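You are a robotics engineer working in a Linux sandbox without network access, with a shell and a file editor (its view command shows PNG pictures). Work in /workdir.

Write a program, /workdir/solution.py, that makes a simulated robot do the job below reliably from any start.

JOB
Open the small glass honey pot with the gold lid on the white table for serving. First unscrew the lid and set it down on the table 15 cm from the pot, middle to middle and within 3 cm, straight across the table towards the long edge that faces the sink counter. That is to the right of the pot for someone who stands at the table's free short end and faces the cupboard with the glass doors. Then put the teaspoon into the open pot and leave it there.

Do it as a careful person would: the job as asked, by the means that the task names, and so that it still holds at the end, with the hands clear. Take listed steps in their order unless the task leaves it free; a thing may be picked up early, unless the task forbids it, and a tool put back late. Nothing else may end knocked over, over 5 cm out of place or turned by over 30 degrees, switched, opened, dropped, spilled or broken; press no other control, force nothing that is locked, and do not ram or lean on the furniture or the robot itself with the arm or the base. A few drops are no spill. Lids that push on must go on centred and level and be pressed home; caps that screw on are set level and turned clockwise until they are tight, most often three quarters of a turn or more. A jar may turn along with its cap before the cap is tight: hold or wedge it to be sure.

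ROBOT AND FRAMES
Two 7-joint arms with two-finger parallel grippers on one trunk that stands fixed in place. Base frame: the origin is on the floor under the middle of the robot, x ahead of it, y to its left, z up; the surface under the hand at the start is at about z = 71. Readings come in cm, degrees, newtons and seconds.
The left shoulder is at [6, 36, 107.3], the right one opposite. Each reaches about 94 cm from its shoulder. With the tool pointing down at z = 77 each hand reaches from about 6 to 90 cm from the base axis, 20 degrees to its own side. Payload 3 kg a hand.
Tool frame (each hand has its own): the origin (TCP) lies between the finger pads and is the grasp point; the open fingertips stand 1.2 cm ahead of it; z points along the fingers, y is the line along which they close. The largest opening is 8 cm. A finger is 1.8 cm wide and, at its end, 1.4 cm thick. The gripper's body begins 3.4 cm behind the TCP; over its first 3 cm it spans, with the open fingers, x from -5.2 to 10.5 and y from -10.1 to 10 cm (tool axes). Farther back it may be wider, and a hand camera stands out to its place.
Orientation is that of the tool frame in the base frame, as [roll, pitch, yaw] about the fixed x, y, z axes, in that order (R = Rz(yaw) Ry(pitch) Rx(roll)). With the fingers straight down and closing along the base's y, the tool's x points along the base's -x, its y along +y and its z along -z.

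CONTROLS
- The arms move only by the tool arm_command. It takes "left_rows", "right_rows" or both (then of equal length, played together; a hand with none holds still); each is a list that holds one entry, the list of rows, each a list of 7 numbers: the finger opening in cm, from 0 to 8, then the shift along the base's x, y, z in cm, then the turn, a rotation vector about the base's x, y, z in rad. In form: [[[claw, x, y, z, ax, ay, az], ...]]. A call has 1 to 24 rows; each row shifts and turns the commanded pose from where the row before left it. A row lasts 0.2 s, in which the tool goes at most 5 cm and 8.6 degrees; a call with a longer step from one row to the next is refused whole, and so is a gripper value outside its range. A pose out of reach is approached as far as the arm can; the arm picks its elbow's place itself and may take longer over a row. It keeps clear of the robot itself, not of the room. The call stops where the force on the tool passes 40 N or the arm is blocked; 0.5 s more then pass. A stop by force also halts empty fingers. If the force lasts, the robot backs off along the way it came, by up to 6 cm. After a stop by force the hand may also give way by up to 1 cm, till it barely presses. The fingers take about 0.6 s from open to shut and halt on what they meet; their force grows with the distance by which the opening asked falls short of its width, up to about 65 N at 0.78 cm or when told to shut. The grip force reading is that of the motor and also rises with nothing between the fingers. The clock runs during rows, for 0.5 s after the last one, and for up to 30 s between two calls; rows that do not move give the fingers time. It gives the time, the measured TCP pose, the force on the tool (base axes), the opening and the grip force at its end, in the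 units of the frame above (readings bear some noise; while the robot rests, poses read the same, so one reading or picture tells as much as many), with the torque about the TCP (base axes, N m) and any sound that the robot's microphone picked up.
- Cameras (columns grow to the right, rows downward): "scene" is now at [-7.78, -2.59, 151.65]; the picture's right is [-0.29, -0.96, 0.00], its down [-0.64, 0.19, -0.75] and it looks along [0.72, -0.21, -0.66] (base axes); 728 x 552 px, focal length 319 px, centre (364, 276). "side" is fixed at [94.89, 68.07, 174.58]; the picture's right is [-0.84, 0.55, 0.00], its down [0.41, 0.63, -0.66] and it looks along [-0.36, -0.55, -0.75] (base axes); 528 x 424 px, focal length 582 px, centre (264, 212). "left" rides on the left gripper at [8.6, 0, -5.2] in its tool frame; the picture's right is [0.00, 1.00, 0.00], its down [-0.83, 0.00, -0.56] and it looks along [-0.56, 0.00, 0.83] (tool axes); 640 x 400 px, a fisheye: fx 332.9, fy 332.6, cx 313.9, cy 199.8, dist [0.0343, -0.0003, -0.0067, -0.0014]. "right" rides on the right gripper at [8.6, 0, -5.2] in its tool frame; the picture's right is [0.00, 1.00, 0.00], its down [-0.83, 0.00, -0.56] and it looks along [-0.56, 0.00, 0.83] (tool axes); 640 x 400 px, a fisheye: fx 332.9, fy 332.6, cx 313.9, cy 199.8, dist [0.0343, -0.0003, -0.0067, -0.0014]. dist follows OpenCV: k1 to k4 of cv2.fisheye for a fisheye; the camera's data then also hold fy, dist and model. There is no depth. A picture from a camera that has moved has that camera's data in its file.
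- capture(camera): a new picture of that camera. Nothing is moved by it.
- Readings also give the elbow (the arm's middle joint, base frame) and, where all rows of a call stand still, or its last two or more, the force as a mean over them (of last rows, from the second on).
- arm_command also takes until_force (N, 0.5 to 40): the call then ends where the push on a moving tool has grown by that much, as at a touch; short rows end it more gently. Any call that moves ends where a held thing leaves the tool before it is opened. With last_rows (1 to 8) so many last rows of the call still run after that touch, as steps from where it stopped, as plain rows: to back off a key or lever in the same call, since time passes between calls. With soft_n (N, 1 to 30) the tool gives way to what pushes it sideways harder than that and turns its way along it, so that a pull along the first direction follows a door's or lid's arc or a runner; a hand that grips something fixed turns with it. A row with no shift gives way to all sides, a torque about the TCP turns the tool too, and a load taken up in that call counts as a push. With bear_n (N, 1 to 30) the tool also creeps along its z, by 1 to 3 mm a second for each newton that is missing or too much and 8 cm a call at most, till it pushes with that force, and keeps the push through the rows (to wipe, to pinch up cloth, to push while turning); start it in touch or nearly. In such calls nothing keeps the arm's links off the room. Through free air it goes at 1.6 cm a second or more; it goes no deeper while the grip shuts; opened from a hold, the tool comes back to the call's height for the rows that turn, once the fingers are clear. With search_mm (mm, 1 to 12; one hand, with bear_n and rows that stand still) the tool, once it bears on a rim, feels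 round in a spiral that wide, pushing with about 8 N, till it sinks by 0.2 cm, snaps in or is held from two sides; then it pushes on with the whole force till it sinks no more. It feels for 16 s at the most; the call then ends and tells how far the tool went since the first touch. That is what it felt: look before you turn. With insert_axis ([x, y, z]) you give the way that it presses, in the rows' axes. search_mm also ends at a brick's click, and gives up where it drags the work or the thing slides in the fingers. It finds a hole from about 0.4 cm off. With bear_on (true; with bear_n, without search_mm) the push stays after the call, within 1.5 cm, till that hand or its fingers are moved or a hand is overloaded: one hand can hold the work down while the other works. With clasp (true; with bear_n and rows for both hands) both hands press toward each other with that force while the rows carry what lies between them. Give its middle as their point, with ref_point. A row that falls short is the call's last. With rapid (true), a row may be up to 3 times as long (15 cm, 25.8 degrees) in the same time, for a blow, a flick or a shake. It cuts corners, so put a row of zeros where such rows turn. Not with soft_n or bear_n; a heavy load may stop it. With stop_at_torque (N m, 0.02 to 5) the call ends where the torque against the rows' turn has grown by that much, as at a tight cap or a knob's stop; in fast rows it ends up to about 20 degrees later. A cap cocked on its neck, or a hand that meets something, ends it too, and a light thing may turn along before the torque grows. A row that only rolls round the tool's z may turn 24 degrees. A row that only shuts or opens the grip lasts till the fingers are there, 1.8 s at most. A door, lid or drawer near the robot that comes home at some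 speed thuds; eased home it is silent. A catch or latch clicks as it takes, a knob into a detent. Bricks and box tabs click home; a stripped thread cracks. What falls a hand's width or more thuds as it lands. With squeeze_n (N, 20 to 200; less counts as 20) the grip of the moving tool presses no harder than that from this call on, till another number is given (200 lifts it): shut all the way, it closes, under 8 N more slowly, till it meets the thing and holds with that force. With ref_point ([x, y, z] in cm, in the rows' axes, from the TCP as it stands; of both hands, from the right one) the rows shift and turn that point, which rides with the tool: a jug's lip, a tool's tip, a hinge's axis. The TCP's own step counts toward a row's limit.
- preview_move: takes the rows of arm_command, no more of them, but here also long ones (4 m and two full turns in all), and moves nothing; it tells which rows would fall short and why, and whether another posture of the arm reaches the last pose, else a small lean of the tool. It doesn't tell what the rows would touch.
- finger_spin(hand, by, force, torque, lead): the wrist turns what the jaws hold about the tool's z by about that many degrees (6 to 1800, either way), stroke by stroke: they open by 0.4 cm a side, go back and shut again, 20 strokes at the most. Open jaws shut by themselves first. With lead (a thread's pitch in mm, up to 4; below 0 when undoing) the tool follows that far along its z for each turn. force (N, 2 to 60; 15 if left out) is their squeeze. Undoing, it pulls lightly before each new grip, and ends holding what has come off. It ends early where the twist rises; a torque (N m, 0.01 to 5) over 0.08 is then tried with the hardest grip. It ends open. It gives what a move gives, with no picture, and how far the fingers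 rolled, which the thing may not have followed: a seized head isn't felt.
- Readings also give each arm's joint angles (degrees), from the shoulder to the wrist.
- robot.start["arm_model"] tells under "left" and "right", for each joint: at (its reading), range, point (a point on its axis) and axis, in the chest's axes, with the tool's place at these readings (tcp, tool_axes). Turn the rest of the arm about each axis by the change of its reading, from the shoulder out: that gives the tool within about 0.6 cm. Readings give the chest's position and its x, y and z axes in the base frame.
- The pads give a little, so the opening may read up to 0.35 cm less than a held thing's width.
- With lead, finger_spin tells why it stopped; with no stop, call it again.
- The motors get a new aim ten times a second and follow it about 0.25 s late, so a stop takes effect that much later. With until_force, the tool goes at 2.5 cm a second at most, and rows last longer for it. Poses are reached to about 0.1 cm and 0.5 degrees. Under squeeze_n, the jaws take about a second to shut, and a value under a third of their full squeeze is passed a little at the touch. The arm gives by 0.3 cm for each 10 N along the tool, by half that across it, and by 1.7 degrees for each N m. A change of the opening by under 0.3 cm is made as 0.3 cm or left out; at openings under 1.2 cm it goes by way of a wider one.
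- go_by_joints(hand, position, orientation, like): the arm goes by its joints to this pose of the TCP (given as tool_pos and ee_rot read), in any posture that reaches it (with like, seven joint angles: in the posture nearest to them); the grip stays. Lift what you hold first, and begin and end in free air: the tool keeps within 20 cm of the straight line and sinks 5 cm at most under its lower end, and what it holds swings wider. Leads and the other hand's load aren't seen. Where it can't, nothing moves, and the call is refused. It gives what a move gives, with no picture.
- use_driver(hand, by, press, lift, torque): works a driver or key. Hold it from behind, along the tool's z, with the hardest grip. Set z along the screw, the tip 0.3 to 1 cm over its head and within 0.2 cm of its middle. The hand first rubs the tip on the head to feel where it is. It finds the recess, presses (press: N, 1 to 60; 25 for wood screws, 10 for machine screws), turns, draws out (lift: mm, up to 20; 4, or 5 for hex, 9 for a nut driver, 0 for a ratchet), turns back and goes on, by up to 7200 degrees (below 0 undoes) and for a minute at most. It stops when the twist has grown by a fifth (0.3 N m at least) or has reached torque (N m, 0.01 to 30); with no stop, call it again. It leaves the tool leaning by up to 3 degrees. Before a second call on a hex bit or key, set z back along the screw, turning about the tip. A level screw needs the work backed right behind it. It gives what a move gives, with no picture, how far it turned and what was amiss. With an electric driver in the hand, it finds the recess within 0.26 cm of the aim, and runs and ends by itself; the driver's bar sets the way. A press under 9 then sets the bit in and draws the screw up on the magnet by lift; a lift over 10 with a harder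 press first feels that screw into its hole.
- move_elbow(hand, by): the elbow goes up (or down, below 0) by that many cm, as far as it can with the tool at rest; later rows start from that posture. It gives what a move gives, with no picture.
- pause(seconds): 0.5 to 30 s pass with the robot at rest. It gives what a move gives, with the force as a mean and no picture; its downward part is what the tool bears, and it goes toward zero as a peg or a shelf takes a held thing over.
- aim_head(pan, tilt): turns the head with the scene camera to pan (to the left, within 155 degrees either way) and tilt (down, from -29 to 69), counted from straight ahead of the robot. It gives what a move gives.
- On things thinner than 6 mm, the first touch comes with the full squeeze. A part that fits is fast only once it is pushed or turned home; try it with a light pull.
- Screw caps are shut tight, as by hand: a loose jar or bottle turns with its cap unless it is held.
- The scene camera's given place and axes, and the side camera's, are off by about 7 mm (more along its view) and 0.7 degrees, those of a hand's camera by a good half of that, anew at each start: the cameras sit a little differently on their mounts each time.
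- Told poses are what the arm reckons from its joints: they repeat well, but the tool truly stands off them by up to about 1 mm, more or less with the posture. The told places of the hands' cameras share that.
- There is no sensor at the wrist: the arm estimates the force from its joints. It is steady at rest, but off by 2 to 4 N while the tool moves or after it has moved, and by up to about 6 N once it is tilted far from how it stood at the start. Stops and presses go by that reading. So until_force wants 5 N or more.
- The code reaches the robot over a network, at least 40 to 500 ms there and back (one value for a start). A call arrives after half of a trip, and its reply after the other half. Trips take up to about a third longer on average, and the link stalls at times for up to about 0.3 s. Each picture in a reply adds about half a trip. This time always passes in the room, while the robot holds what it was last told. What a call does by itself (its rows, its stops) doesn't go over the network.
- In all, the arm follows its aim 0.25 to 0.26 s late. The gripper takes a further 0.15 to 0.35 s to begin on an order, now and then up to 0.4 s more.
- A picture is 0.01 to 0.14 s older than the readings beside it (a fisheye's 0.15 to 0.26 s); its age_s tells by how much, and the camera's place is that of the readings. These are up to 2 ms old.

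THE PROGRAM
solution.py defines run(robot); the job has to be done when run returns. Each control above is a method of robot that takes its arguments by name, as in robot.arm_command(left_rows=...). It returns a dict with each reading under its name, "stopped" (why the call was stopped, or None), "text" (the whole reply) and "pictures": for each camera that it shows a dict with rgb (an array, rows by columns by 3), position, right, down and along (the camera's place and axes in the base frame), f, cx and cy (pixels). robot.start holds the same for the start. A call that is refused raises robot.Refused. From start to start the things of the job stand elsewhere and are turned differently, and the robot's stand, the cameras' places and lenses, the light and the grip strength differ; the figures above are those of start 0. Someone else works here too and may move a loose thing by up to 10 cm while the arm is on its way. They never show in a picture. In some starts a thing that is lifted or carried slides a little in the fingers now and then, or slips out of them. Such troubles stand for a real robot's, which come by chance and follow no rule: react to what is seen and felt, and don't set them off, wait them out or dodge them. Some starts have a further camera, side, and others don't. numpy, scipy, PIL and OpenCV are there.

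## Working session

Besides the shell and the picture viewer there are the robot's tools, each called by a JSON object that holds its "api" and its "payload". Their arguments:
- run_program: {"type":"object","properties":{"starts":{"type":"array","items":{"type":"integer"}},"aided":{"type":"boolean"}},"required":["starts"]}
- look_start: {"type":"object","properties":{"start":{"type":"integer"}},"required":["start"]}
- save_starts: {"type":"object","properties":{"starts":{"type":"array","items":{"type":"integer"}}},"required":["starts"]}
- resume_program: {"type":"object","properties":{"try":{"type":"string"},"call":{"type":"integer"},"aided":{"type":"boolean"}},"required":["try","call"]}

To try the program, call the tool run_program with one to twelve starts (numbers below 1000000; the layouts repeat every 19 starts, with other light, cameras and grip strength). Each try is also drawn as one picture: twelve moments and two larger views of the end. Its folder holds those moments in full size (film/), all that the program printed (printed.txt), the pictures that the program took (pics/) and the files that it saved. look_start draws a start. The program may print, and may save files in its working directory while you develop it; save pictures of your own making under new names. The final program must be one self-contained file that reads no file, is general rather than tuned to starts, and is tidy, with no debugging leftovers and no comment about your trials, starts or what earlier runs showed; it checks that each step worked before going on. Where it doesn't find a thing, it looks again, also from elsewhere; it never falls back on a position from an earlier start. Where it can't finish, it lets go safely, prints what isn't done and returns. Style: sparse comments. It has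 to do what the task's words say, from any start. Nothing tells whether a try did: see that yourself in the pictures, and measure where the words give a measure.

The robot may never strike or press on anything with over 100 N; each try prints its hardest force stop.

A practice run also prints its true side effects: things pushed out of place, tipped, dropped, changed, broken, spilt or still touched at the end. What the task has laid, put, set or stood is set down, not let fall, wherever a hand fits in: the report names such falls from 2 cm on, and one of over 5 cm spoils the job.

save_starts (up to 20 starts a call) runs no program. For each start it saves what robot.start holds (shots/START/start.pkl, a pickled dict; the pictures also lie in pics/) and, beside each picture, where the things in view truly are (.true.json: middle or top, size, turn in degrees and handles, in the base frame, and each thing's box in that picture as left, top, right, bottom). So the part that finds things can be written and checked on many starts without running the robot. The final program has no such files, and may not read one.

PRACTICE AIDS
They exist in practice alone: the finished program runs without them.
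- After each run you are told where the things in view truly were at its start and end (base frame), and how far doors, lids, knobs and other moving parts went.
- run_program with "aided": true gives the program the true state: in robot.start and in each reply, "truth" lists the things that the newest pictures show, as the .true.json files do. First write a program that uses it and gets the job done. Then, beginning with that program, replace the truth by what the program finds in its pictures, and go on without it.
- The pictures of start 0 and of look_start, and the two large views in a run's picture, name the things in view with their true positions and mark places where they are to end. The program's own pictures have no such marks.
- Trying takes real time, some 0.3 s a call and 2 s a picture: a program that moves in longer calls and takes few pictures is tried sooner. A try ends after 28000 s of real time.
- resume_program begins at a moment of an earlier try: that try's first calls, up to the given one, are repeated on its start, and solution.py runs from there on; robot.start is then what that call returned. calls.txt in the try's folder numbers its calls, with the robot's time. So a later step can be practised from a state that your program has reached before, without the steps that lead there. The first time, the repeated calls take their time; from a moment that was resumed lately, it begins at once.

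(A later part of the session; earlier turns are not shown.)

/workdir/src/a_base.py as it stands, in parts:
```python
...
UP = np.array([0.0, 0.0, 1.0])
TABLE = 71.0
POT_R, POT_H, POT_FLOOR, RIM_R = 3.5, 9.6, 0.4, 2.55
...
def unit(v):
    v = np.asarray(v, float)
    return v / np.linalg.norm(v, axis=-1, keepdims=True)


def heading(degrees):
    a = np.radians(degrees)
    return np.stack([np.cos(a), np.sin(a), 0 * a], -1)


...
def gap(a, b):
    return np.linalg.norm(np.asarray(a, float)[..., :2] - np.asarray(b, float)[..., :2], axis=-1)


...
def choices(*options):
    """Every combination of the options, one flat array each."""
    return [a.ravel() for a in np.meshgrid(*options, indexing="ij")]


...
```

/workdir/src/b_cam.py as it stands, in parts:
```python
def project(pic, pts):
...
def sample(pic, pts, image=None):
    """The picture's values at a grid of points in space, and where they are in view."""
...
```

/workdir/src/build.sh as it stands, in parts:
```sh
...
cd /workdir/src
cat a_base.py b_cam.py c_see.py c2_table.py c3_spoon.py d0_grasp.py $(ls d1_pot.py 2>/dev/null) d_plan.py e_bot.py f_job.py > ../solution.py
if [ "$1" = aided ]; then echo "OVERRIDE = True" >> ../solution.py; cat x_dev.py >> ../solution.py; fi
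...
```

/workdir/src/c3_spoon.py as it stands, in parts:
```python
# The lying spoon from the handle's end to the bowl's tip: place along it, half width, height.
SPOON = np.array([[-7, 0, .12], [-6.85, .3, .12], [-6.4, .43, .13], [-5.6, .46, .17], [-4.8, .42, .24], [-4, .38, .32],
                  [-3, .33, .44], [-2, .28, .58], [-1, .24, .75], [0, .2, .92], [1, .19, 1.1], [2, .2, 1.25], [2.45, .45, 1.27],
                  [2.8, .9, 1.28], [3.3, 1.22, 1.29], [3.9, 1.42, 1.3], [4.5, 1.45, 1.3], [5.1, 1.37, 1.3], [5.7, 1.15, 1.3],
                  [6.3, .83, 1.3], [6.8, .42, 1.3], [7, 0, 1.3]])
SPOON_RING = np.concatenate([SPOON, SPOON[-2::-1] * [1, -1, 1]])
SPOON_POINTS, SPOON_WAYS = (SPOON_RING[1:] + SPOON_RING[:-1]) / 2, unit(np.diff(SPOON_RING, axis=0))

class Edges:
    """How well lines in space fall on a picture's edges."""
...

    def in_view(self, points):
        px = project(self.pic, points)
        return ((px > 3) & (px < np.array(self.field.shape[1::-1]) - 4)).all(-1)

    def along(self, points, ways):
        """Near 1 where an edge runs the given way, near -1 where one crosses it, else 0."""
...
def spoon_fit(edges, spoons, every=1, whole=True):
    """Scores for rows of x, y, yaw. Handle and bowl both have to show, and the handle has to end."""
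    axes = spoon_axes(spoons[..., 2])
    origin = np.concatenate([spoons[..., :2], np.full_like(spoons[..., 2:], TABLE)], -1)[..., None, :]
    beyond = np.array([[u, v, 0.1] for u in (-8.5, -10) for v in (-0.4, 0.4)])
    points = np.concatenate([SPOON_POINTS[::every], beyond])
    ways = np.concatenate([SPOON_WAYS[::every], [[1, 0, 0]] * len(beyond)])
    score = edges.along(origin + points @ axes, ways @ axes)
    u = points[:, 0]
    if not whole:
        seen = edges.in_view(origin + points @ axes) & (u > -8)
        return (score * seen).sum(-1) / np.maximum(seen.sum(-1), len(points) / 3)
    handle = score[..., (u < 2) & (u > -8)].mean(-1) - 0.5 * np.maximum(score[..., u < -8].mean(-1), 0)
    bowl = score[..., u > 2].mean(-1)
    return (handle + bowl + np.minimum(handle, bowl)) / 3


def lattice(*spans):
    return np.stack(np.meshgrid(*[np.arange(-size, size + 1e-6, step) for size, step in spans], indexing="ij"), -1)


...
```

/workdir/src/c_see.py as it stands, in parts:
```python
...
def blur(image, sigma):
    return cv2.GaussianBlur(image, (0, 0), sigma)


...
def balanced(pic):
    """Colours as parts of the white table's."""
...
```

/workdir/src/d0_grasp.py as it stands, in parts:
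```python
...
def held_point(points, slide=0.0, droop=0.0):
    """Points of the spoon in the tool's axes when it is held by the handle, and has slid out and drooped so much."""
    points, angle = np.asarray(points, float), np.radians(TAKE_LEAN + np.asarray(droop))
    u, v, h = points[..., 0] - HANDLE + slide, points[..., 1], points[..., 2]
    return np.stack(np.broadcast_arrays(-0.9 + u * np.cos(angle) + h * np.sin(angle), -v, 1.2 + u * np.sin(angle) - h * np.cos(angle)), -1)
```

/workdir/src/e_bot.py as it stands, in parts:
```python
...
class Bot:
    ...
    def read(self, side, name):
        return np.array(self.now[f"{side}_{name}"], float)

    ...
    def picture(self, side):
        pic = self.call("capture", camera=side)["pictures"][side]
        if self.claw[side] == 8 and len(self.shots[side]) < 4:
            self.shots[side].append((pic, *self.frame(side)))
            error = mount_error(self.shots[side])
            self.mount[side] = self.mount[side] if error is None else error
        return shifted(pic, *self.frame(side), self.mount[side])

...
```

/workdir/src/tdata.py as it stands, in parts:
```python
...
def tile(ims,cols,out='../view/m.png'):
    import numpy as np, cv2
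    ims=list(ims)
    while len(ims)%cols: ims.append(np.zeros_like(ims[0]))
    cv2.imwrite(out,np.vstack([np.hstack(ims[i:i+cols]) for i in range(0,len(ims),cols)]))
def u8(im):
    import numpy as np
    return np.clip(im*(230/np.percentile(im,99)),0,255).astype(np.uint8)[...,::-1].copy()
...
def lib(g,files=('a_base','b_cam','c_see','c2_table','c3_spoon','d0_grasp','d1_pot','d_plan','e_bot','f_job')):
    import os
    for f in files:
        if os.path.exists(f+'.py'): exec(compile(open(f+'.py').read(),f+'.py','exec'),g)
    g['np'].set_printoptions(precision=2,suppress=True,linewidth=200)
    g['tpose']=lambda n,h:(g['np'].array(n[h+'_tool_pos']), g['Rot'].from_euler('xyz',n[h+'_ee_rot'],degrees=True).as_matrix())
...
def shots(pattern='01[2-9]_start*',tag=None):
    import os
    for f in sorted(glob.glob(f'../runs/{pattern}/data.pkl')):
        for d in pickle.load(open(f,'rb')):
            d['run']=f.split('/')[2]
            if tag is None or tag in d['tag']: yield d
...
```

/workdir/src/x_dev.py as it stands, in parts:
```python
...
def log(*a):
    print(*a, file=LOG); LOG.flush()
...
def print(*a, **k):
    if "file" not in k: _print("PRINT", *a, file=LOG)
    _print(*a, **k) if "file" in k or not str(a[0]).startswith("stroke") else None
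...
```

View /workdir/view/m.png

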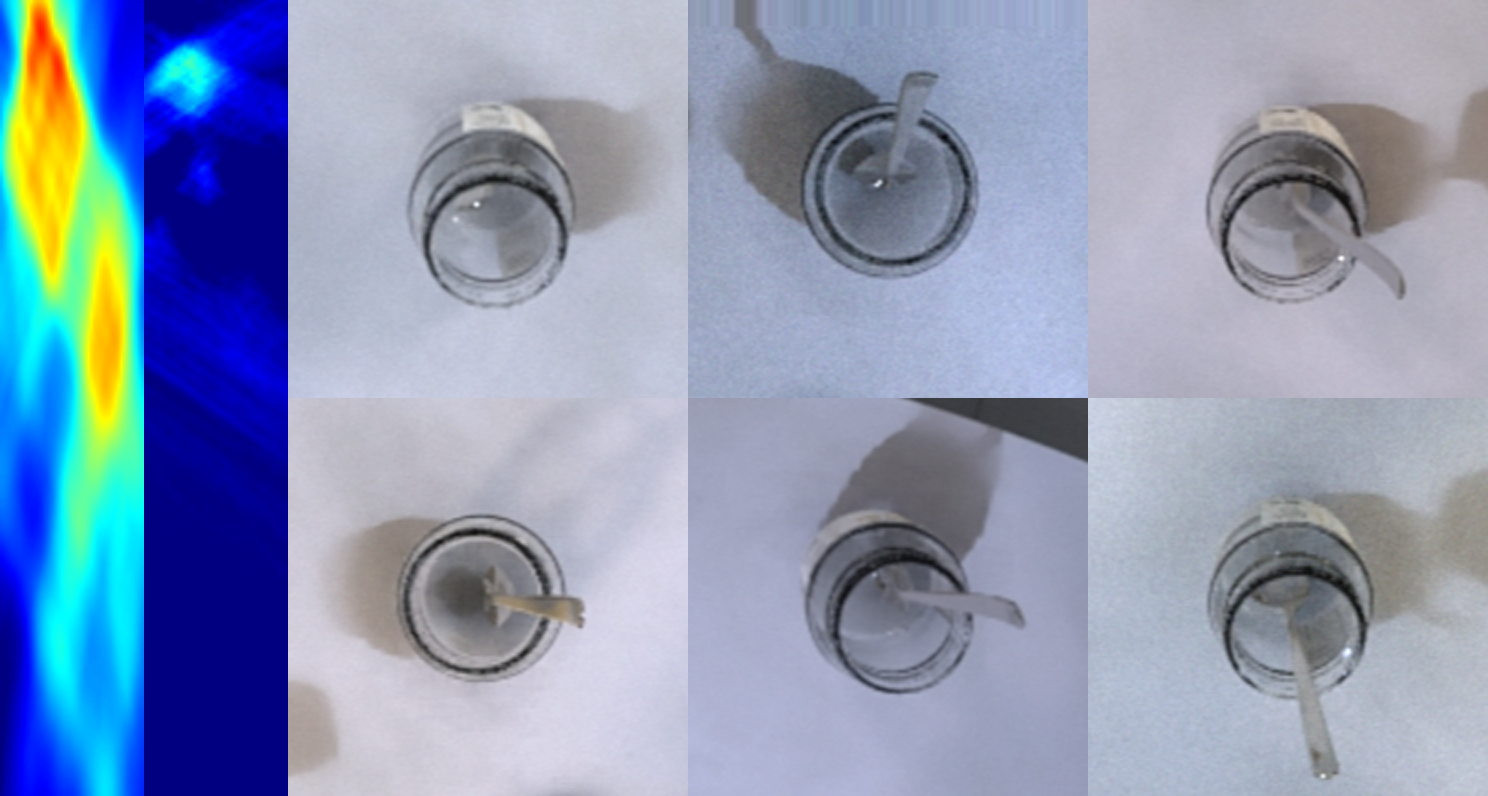

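```bash
cd /workdir/src; cat > d1_pot.py <<'E'


POT_RINGS = np.array([[2.55, 9.6], [2.7, 9.3], [2.6, 8.5], [3.48, 5.7]])


def best_of(score, guess, coarse, fine):
    """The best point of a coarse lattice around a guess, refined on a fine one, and its score."""
    points = guess + coarse.reshape(-1, len(guess))
    points = points[np.argsort(-score(points, True))[:40]]
    points = (points[:, None] + fine.reshape(-1, len(guess))).reshape(-1, len(guess))
    scores = score(points, False)
    return points[scores.argmax()], scores.max()


def pot_near(pic, guess, reach):
    """Where the open pot stands, by the rings of its rim, neck and shoulder."""
    around = np.tile(np.arange(0, 360, 10.0), len(POT_RINGS))
    radius, height = np.repeat(POT_RINGS, 36, 0).T
    rings = radius[:, None] * heading(around) + (TABLE + height[:, None]) * UP
    edges = Edges(pic, 1.0), Edges(pic, 2.0)

    def score(xy, rough):
        points = np.pad(xy, ((0, 0), (0, 1)))[:, None] + rings
        return edges[rough].mean_along(points, heading(around + 90), 0.6)

    return best_of(score, guess, lattice((reach, 0.25), (reach, 0.25)), lattice((0.1, 0.1), (0.1, 0.1)))


def spoon_held(pic, p, R):
    """How far the spoon has slid out of the fingers and drooped, by its outline in that hand's picture."""
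    front = SPOON_POINTS[:, 0] > -1
    outline, ways = SPOON_POINTS[front], SPOON_WAYS[front]
    edges = Edges(pic, 1.2), Edges(pic, 3.0)

    def score(seats, rough):
        slide, droop, sway = seats.T[..., None]
        points = held_point(outline, slide, droop)
        tangents = held_point(outline + ways, slide, droop) - points
        points[..., 1] += sway * (outline[:, 0] + 8) / 13
        return edges[rough].mean_along(p + points @ R.T, tangents @ R.T, 0.8)

    seat, value = best_of(score, np.array([0, 20, 0]), lattice((3, 0.15), (30, 1.5), (0.45, 0.15)), lattice((0.07, 0.07), (0.7, 0.7), (0.05, 0.05)))
    return seat[:2], value


def spoon_in_pot(pic, pot):
    """How clearly a handle rises from the pot's floor and leans on its rim."""
    turn, twist, out, half = choices(np.arange(0, 360, 2.5), [-60, -30, 0, 30, 60], [-2.6, -1.3, 0, 1.3], [0.12, 0.24, 0.36])
    foot = np.append(pot, TABLE + POT_FLOOR) + out[:, None] * heading(turn + twist)
    way = unit(np.append(pot, TABLE + POT_H) + (RIM_R - 0.3) * heading(turn) - foot)
    line = foot[:, None] + np.linspace(8, 13.4, 16)[:, None] * way[:, None]
    across = np.cross(unit(line - pic["position"]), way[:, None])
    plain = np.linalg.norm(across, axis=-1).min(1) > 0.25
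    edges = Edges(pic, 0.7)
    sides = [edges.mean_along(line + sign * half[:, None, None] * unit(across), way[:, None], 1) for sign in (-1, 1)]
    return (np.minimum(*sides) * plain).max()
E
python - <<'E'
def sub(f,a,b):
    s=open(f).read(); assert s.count(a)==1,(f,a,s.count(a)); open(f,'w').write(s.replace(a,b))
sub('c3_spoon.py','''    def in_view(self, points):
        px = project(self.pic, points)
        return ((px > 3) & (px < np.array(self.field.shape[1::-1]) - 4)).all(-1)
''','''    def mean_along(self, points, ways, share):
        """The mean over the points that are in view, which have to be this share of all."""
        px = project(self.pic, points)
        seen = ((px > 3) & (px < np.array(self.field.shape[1::-1]) - 4)).all(-1)
        return (self.along(points, ways) * seen).sum(-1) / np.maximum(seen.sum(-1), share * seen.shape[-1])
''')
sub('c3_spoon.py','''    if not whole:
        seen = edges.in_view(origin + points @ axes) & (u > -8)
        return (score * seen).sum(-1) / np.maximum(seen.sum(-1), len(points) / 3)
''','')
sub('c3_spoon.py','''    beyond = np.array''','''    if not whole:
        return edges.mean_along(origin + SPOON_POINTS @ axes, SPOON_WAYS @ axes, 0.35)
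    beyond = np.array''')
E
cat > t11.py <<'E'
from tdata import *
import sys,time
lib(globals())
pat=sys.argv[2] if sys.argv[2:] else '01[2-9]_start*'
if 'p' in sys.argv[1]:
  for d in shots(pat):
    j,l,s=d['truth']['honey jar'],d['truth']['lid'],d['truth']['teaspoon']
    if j[4]>3 or abs(j[2]-75.8)>.3 or gap(j,l)<5: continue
    if d['tag'][-1]!='review' and 'find_pot' not in d['tag']: continue
    t=time.time(); xy,sc=pot_near(d['pic'],j[:2]+[1.03,-2.1],11); t=time.time()-t
    neg=max(pot_near(d['pic'],j[:2]+14*heading(a)[:2],10)[1] for a in (0,120,240))
    print(d['run'],d['n'],'pot err',xy-j[:2],f'{sc:.2f} neg {neg:.2f} t {t:.1f} | in {int(gap(s,j)<3)} {spoon_in_pot(d["pic"],xy):.2f}')
if 'h' in sys.argv[1]:
  for d in shots(pat,'insert'):
    j,s=d['truth']['honey jar'],d['truth']['teaspoon']; p,R=d['frame']
    c = R.T @ (s[:3] - p); g = lattice((3, 0.05), (50, 0.5)).reshape(-1, 2)
    e = np.linalg.norm(held_point([0, 0, 0.68], g[:, 0], g[:, 1]) - c, axis=1)
    t=time.time(); seat,sc=spoon_held(d['pic'],p,R); t=time.time()-t
    xy,ps=pot_near(d['pic'],j[:2]+[.13,-.21],1.5)
    print(d['run'],d['n'],'true',g[e.argmin()],'seen',seat,f'{sc:.2f} t {t:.1f} | z {p[2]:.1f} pot',xy-j[:2],f'{ps:.2f}')
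E
python t11.py ph
```

```text
012_start0 80 pot err [0.03 0.05] 0.66 neg 0.44 t 0.5 | in 0 0.20
012_start0 116 pot err [0.03 0.  ] 0.61 neg 0.46 t 0.3 | in 1 0.59
013_start1 83 pot err [0.13 0.05] 0.68 neg 0.44 t 0.3 | in 0 0.19
013_start1 115 pot err [ 0.13 -0.1 ] 0.69 neg 0.48 t 0.3 | in 0 0.17
013_start1 150 pot err [0.13 0.05] 0.66 neg 0.46 t 0.3 | in 1 0.45
013_start2 82 pot err [ 0.13 -0.2 ] 0.71 neg 0.47 t 0.3 | in 0 -0.00
013_start2 104 pot err [-0.07  0.  ] 0.64 neg 0.47 t 0.3 | in 0 0.23
013_start2 137 pot err [ 0.18 -0.1 ] 0.62 neg 0.47 t 0.4 | in 0 0.19
013_start2 164 pot err [ 0.13 -0.1 ] 0.68 neg 0.48 t 0.4 | in 0 0.13
013_start3 85 pot err [0.18 0.25] 0.75 neg 0.37 t 0.3 | in 0 0.06
013_start3 107 pot err [0.03 0.  ] 0.66 neg 0.44 t 0.3 | in 0 0.11
013_start3 129 pot err [ 0.13 -0.1 ] 0.68 neg 0.41 t 0.3 | in 0 0.21
013_start3 164 pot err [0.28 0.15] 0.69 neg 0.39 t 0.3 | in 1 0.31
013_start4 83 pot err [ 0.18 -0.1 ] 0.66 neg 0.46 t 0.3 | in 0 0.22
013_start4 120 pot err [0.18 0.  ] 0.61 neg 0.46 t 0.3 | in 1 0.57
013_start5 85 pot err [0.18 0.3 ] 0.70 neg 0.44 t 0.3 | in 0 0.21
013_start5 123 pot err [-0.12  0.15] 0.73 neg 0.42 t 0.3 | in 1 0.39
013_start6 85 pot err [-0.22 -0.2 ] 0.73 neg 0.44 t 0.3 | in 0 0.17
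013_start6 107 pot err [ 0.03 -0.1 ] 0.67 neg 0.47 t 0.3 | in 0 0.18
013_start6 143 pot err [-0.07 -0.1 ] 0.64 neg 0.45 t 0.3 | in 1 0.34
013_start7 85 pot err [0.03 0.05] 0.71 neg 0.45 t 0.3 | in 0 0.17
013_start7 107 pot err [0.03 0.05] 0.64 neg 0.47 t 0.3 | in 0 0.15
013_start7 143 pot err [-0.07  0.  ] 0.61 neg 0.46 t 0.3 | in 1 0.43
013_start8 86 pot err [0.28 0.  ] 0.72 neg 0.42 t 0.3 | in 0 0.17
013_start8 122 pot err [ 0.13 -0.1 ] 0.65 neg 0.44 t 0.3 | in 1 0.27
013_start9 83 pot err [0.13 0.05] 0.64 neg 0.45 t 0.3 | in 0 0.11
013_start9 111 pot err [0.13 0.05] 0.65 neg 0.47 t 0.3 | in 0 0.23
012_start0 103 true [-0.2  0. ] seen [0.08 2.7 ] 0.38 t 0.2 | z 93.7 pot [-0.87  1.29] 0.09
012_start0 106 true [-0.25  0.  ] seen [-0.82  7.3 ] 0.35 t 0.1 | z 88.4 pot [ 0.63 -0.31] 0.25
013_start1 137 true [-0.25  2.5 ] seen [-0.   5.8] 0.56 t 0.1 | z 93.6 pot [-1.47 -1.81] 0.07
013_start1 140 true [-0.55  2.  ] seen [-0.38  5.8 ] 0.51 t 0.1 | z 88.5 pot [-0.12 -0.06] 0.30
013_start2 188 true [-1.35  6.  ] seen [-0.83  3.5 ] 0.52 t 0.2 | z 93.5 pot [-0.27  0.94] 0.11
013_start2 191 true [-1.3  6. ] seen [-0.83  4.2 ] 0.34 t 0.1 | z 87.5 pot [ 0.53 -0.81] 0.21
013_start3 151 true [-0.2 -2. ] seen [ 1.12 29.7 ] 0.43 t 0.1 | z 93.6 pot [1.73 0.79] 0.07
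013_start3 154 true [-0.25 -2.  ] seen [ 0.22 12.5 ] 0.40 t 0.1 | z 88.4 pot [-0.12 -0.11] 0.30
013_start4 107 true [-0.05  1.5 ] seen [0.07 1.3 ] 0.46 t 0.1 | z 93.6 pot [-1.47  0.89] 0.04
013_start4 110 true [-0.05  1.5 ] seen [ 0.67 20.7 ] 0.40 t 0.1 | z 88.6 pot [-0.22  0.44] 0.28
013_start5 110 true [-0.45  1.5 ] seen [-0.15  2.  ] 0.53 t 0.1 | z 93.5 pot [-0.72 -1.61] 0.10
013_start5 113 true [-0.4  1.5] seen [-0.15  8.8 ] 0.41 t 0.1 | z 88.2 pot [-0.37  0.79] 0.25
013_start6 130 true [0.1 0. ] seen [0.3 1.2] 0.49 t 0.1 | z 93.6 pot [0.63 0.79] 0.03
013_start6 133 true [ 0.05 -1.  ] seen [0.3 0.5] 0.48 t 0.1 | z 88.8 pot [-0.27 -0.61] 0.26
013_start7 130 true [0.15 1.5 ] seen [0.67 5.7 ] 0.47 t 0.1 | z 93.6 pot [ 1.13 -0.61] 0.04
013_start7 133 true [0.15 1.  ] seen [ 1.42 28.3 ] 0.38 t 0.1 | z 88.9 pot [-0.27 -0.11] 0.32
013_start8 109 true [-0.  1.] seen [0.15 3.5 ] 0.61 t 0.1 | z 93.5 pot [ 0.13 -1.46] 0.03
013_start8 112 true [-0.1 -1. ] seen [0.07 4.2 ] 0.48 t 0.1 | z 88.7 pot [0.03 0.14] 0.36
013_start9 135 true [-0.85  5.5 ] seen [-0.45  8.  ] 0.51 t 0.1 | z 93.5 pot [ 0.38 -1.71] 0.03
013_start9 138 true [-0.85  6.5 ] seen [-0.68  8.8 ] 0.40 t 0.1 | z 88.0 pot [0.03 0.54] 0.29
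```

```bash
cd /workdir/src; cat > t12.py <<'E'
from tdata import *
import sys
lib(globals())
ims=[]
for d in shots('013_start[1345678]','insert'):
    p,R=d['frame']
    if p[2]<90: continue
    s=d['truth']['teaspoon']
    c = R.T @ (s[:3] - p); g = lattice((3, 0.05), (50, 0.5)).reshape(-1, 2)
    e = np.linalg.norm(held_point([0, 0, 0.68], g[:, 0], g[:, 1]) - c, axis=1)
    im=cv2.resize(u8(d['pic']['rgb'])[:300,250:380],None,fx=3,fy=3,interpolation=cv2.INTER_CUBIC)
    for seat,col in ((g[e.argmin()],(0,255,0)),(spoon_held(d['pic'],p,R)[0],(0,0,255))):
        for x,y in (project(d['pic'],p+held_point(SPOON_POINTS,*seat)@R.T)-[250,0])*3+1: cv2.circle(im,(int(x),int(y)),2,col,-1)
    print(d['run'],s,np.degrees(np.arcsin(R[2,2])))
    ims.append(im)
tile(ims[:4],4)
E
python t12.py
```

```text
013_start1 [  68.8    0.2   90.3 -136.    92. ] -34.99975558207344
013_start3 [ 81.4  11.6  90.3 133.   90. ] -35.09975467302964
013_start4 [ 70.4  -9.2  90.1 -72.   90. ] -34.897808443875356
013_start5 [86.  -0.2 90.4 -4.  90. ] -35.2999382119396
013_start6 [73.7 18.4 90.  -5.  90. ] -35.19993844032137
013_start7 [ 73.5 -15.7  89.9 -77.   91. ] -35.199015054491205
013_start8 [ 78.8  -2.7  90.  171.   90. ] -35.09975467302964
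```

View /workdir/view/m.png

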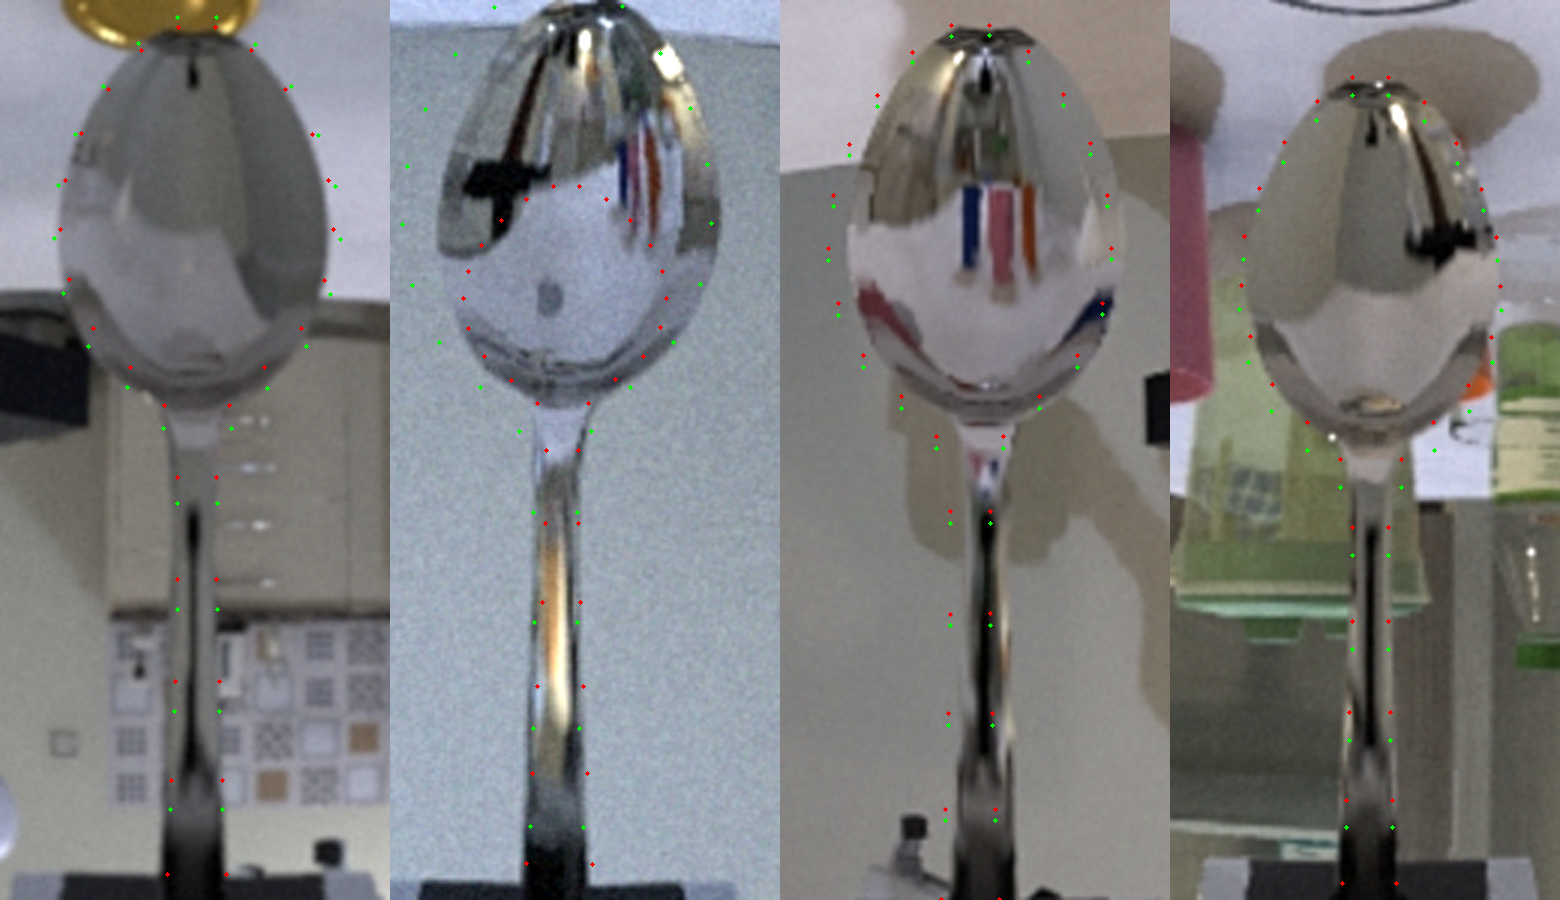

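```bash
cd /workdir/src; cat > t13.py <<'E'
from tdata import *
import sys
lib(globals())
u=np.arange(-2,7.4,.02); v=np.arange(-1.8,1.81,.02)
h=np.interp(u,SPOON[:,0],SPOON[:,2])
P=np.stack(np.broadcast_arrays(u[:,None],v[None],h[:,None]),-1)
uu=np.r_[np.arange(-1,2.2,.4),np.linspace(2.3,6.95,30)]
ring=np.stack([uu,np.interp(uu,SPOON[:,0],SPOON[:,1])*.95,np.interp(uu,SPOON[:,0],SPOON[:,2])],1)
ring=np.r_[ring,ring[::-1]*[1,-1,1]]; pts=(ring[1:]+ring[:-1])/2; ways=unit(np.diff(ring,axis=0))
acc=[]
for d in shots('01*_start[0134568]','insert'):
    p,R=d['frame']
    if p[2]<90: continue
    e=Edges(d['pic'],1.)
    g=lattice((.6,.05),(3,1.),(.4,.04),(.2,.05)).reshape(-1,4)
    def mk(pts,g):
        a=held_point(pts,g[:,0:1],g[:,1:2]); a[...,1]+=g[:,2:3]+g[:,3:4]*(pts[:,0]-4)/5; return a
    a=mk(pts,g); s=e.along(p+a@R.T,(mk(pts+ways,g)-a)@R.T).mean(1)
    b=g[s.argmax()]; print(d['run'],b,s.max())
    Q=mk(P.reshape(-1,3),b[None])[0].reshape(P.shape)
    img,_=sample(d['pic'],p+Q@R.T,np.log(balanced(d['pic'])+.15))
    gy,gx=np.gradient(blur(img,1),axis=(0,1)); m=np.sqrt(gx**2+gy**2).mean(2); m=m/(m+.02)
    acc.append((m+m[:,::-1])/2)
m=np.mean(acc,0)
for x in np.arange(-1,7.1,.2):
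    row=m[np.argmin(abs(u-x))]; w0=np.interp(x,SPOON[:,0],SPOON[:,1]); k=np.where(abs(v-w0*.95)<.22,row,0).argmax(); print(f'{x:.1f}:{v[k]:.2f}',end=' ')
cv2.imwrite('../view/m.png',cv2.resize(np.clip(m.T*330,0,255).astype(np.uint8),None,fx=2,fy=2))
E
python t13.py
```

```text
012_start0 [ 0.05  0.   -0.12  0.1 ] 0.5043061282732603
013_start1 [-0.25  3.   -0.04 -0.  ] 0.6181311554731036
013_start3 [-0.1  1.   0.2  0.2] 0.534148101928576
013_start4 [0.05 0.   0.16 0.05] 0.48142588134933817
013_start5 [-0.15  1.   -0.    0.1 ] 0.49494567823587354
013_start6 [ 0.3  -1.    0.16 -0.  ] 0.5456797157325928
013_start8 [ 0.05  2.   -0.08  0.05] 0.6914547009160165
-1.0:0.26 -0.8:0.14 -0.6:0.06 -0.4:0.06 -0.2:0.06 -0.0:0.04 0.2:0.04 0.4:0.04 0.6:0.04 0.8:-0.02 1.0:-0.02 1.2:-0.02 1.4:0.00 1.6:0.00 1.8:0.20 2.0:0.14 2.2:0.26 2.4:0.20 2.6:0.56 2.8:0.84 3.0:1.00 3.2:1.12 3.4:1.16 3.6:1.26 3.8:1.28 4.0:1.36 4.2:1.38 4.4:1.38 4.6:1.36 4.8:1.34 5.0:1.30 5.2:1.26 5.4:1.20 5.6:1.14 5.8:1.06 6.0:0.98 6.2:0.86 6.4:0.70 6.6:0.50 6.8:0.26 7.0:0.00 
```

View /workdir/view/m.png

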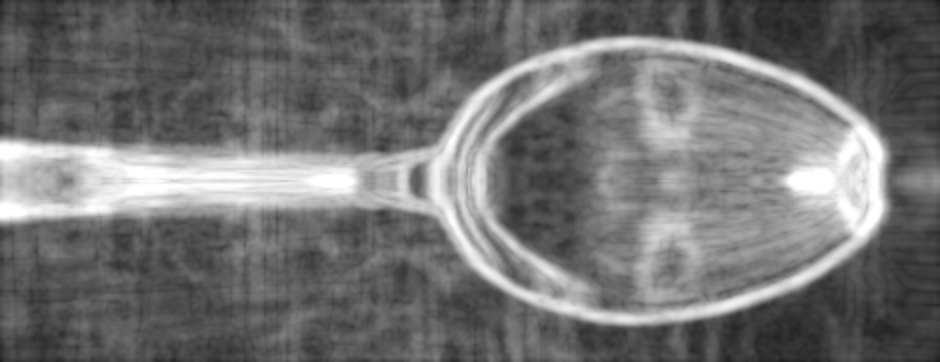

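```bash
cd /workdir/src; python - <<'E'
import re
def sub(f,a,b):
    s=open(f).read(); assert s.count(a)==1,(f,a,s.count(a)); open(f,'w').write(s.replace(a,b))
s=open('c3_spoon.py').read()
a=s.index('SPOON = np.array'); b=s.index('SPOON_RING =')
s=s[:a]+'''SPOON = np.array([[-7, 0, .12], [-6.85, .3, .12], [-6.4, .43, .13], [-5.6, .46, .17], [-4.8, .42, .24], [-4, .38, .32],
                  [-3, .34, .44], [-2, .31, .58], [-1, .28, .75], [0, .25, .92], [1, .23, 1.1], [1.85, .23, 1.23],
                  [2.4, .32, 1.27], [2.65, .64, 1.3], [2.95, .93, 1.3], [3.35, 1.17, 1.3], [3.85, 1.33, 1.3], [4.35, 1.39, 1.3],
                  [4.85, 1.35, 1.3], [5.35, 1.24, 1.3], [5.85, 1.07, 1.3], [6.3, .82, 1.3], [6.65, .52, 1.3], [6.85, .28, 1.3],
                  [6.87, 0, 1.3]])
'''+s[b:]
open('c3_spoon.py','w').write(s)
s=open('d1_pot.py').read()
a=s.index('def spoon_held'); b=s.index('def spoon_in_pot')
s=s[:a]+'''def spoon_held(pic, p, R):
    """How far the spoon has slid out of the fingers and drooped, by its outline in that hand's picture."""
    front = np.flatnonzero(SPOON_POINTS[:, 0] > 0)
    outline = np.concatenate([SPOON_RING[front] + part * (SPOON_RING[front + 1] - SPOON_RING[front]) for part in (0.25, 0.75)])
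    ways = np.tile(SPOON_WAYS[front], (2, 1))
    edges = Edges(pic, 0.8), Edges(pic, 2.0)

    def score(seats, rough):
        slide, droop, sway, skew = seats.T[..., None]
        points = held_point(outline, slide, droop)
        tangents = held_point(outline + ways, slide, droop) - points
        points[..., 1] += sway + skew * (outline[:, 0] - 4)
        return edges[rough].mean_along(p + points @ R.T, tangents @ R.T, 0.8) - 0.003 * np.abs(droop[:, 0])

    seat, value = best_of(score, np.array([-0.5, 17, 0, 0]), lattice((2.5, 0.1), (27, 1.5), (0.4, 0.1), (0, 1)),
                          lattice((0.05, 0.05), (0.75, 0.75), (0.04, 0.04), (0.04, 0.02)))
    return seat[:2], value


'''+s[b:]
open('d1_pot.py','w').write(s)
E
python t11.py h
```

```text
012_start0 103 true [-0.2  0. ] seen [0.05 0.5 ] 0.56 t 0.5 | z 93.7 pot [-0.87  1.29] 0.09
012_start0 106 true [-0.25  0.  ] seen [-0.05 -0.25] 0.40 t 0.4 | z 88.4 pot [ 0.63 -0.31] 0.25
013_start1 137 true [-0.25  2.5 ] seen [-0.25  3.5 ] 0.64 t 0.3 | z 93.6 pot [-1.47 -1.81] 0.07
013_start1 140 true [-0.55  2.  ] seen [-0.45  5.  ] 0.50 t 0.3 | z 88.5 pot [-0.12 -0.06] 0.30
013_start2 188 true [-1.35  6.  ] seen [-0.95  1.25] 0.52 t 0.4 | z 93.5 pot [-0.27  0.94] 0.11
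013_start2 191 true [-1.3  6. ] seen [-0.95  6.5 ] 0.29 t 0.4 | z 87.5 pot [ 0.53 -0.81] 0.21
013_start3 151 true [-0.2 -2. ] seen [-0.15  0.5 ] 0.53 t 0.3 | z 93.6 pot [1.73 0.79] 0.07
013_start3 154 true [-0.25 -2.  ] seen [ 0.1 11. ] 0.42 t 0.3 | z 88.4 pot [-0.12 -0.11] 0.30
013_start4 107 true [-0.05  1.5 ] seen [0.05 0.5 ] 0.54 t 0.3 | z 93.6 pot [-1.47  0.89] 0.04
013_start4 110 true [-0.05  1.5 ] seen [-0.05  0.5 ] 0.32 t 0.3 | z 88.6 pot [-0.22  0.44] 0.28
013_start5 110 true [-0.45  1.5 ] seen [-0.2   1.25] 0.52 t 0.3 | z 93.5 pot [-0.72 -1.61] 0.10
013_start5 113 true [-0.4  1.5] seen [-0.2   1.25] 0.47 t 0.3 | z 88.2 pot [-0.37  0.79] 0.25
013_start6 130 true [0.1 0. ] seen [ 0.25 -1.  ] 0.61 t 0.3 | z 93.6 pot [0.63 0.79] 0.03
013_start6 133 true [ 0.05 -1.  ] seen [ 0.25 -1.  ] 0.50 t 0.4 | z 88.8 pot [-0.27 -0.61] 0.26
013_start7 130 true [0.15 1.5 ] seen [0.45 2.75] 0.53 t 0.3 | z 93.6 pot [ 1.13 -0.61] 0.04
013_start7 133 true [0.15 1.  ] seen [ 0.55 11.  ] 0.36 t 0.4 | z 88.9 pot [-0.27 -0.11] 0.32
013_start8 109 true [-0.  1.] seen [-0.05  1.25] 0.71 t 0.4 | z 93.5 pot [ 0.13 -1.46] 0.03
013_start8 112 true [-0.1 -1. ] seen [-0.05  2.  ] 0.55 t 0.3 | z 88.7 pot [0.03 0.14] 0.36
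013_start9 135 true [-0.85  5.5 ] seen [-0.65  5.75] 0.65 t 0.4 | z 93.5 pot [ 0.38 -1.71] 0.03
013_start9 138 true [-0.85  6.5 ] seen [-0.75  5.75] 0.48 t 0.3 | z 88.0 pot [0.03 0.54] 0.29
```

```bash
cd /workdir/src; cat > t14.py <<'E'
from tdata import *
lib(globals())
A=[d for d in shots('01[2-9]_start*','insert')]
def near(pic,guess,reach,RINGS,spread,share):
    around = np.tile(np.arange(0, 360, 10.0), len(RINGS))
    radius, height = np.repeat(RINGS, 36, 0).T
    rings = radius[:, None] * heading(around) + (TABLE + height[:, None]) * UP
    e=Edges(pic,spread); xy=guess+lattice((reach,.1),(reach,.1)).reshape(-1,2)
    s=e.mean_along(np.pad(xy, ((0, 0), (0, 1)))[:, None] + rings, heading(around+90), share)
    return xy[s.argmax()],s.max()
for RINGS in ([[2.6,9.45]],[[2.6,9.45],[2.6,8.9]],[[2.55, 9.6], [2.7, 9.3], [2.6, 8.5]],[[2.6,9.5],[2.65,9.25]]):
  for spread in (1.,2.5):
    pos,neg,err=[],[],[]
    for d in A:
        j=d['truth']['honey jar'][:2]; p,R=d['frame']
        if p[2]>90: continue
        xy,s=near(d['pic'],j,1.2,np.array(RINGS),spread,.6); pos.append(s); err.append(gap(xy,j))
        neg+=[near(d['pic'],j+k,1.2,np.array(RINGS),spread,.6)[1] for k in (3.5*R[:2,1],-3.5*R[:2,1],4*unit(R[:2,2]),6*R[:2,1])]
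    print(RINGS,spread,'pos',np.sort(pos)[[0,1,-1]],'neg',np.sort(neg)[-3:],'err',np.sort(err)[[4,-1]])
E
python t14.py
```

```text
[[2.6, 9.45]] 1.0 pos [0.44 0.46 0.61] neg [0.23 0.26 0.32] err [0.22 0.71]
[[2.6, 9.45]] 2.5 pos [0.35 0.36 0.47] neg [0.18 0.2  0.26] err [0.2  0.64]
[[2.6, 9.45], [2.6, 8.9]] 1.0 pos [0.32 0.36 0.47] neg [0.17 0.18 0.19] err [0.22 0.58]
[[2.6, 9.45], [2.6, 8.9]] 2.5 pos [0.26 0.31 0.4 ] neg [0.13 0.14 0.15] err [0.2  0.64]
[[2.55, 9.6], [2.7, 9.3], [2.6, 8.5]] 1.0 pos [0.24 0.25 0.37] neg [0.14 0.15 0.15] err [0.36 1.08]
[[2.55, 9.6], [2.7, 9.3], [2.6, 8.5]] 2.5 pos [0.2  0.22 0.34] neg [0.1  0.12 0.13] err [0.3 1. ]
[[2.6, 9.5], [2.65, 9.25]] 1.0 pos [0.35 0.36 0.49] neg [0.18 0.2  0.24] err [0.22 0.86]
[[2.6, 9.5], [2.65, 9.25]] 2.5 pos [0.29 0.31 0.42] neg [0.15 0.17 0.21] err [0.14 0.86]
```

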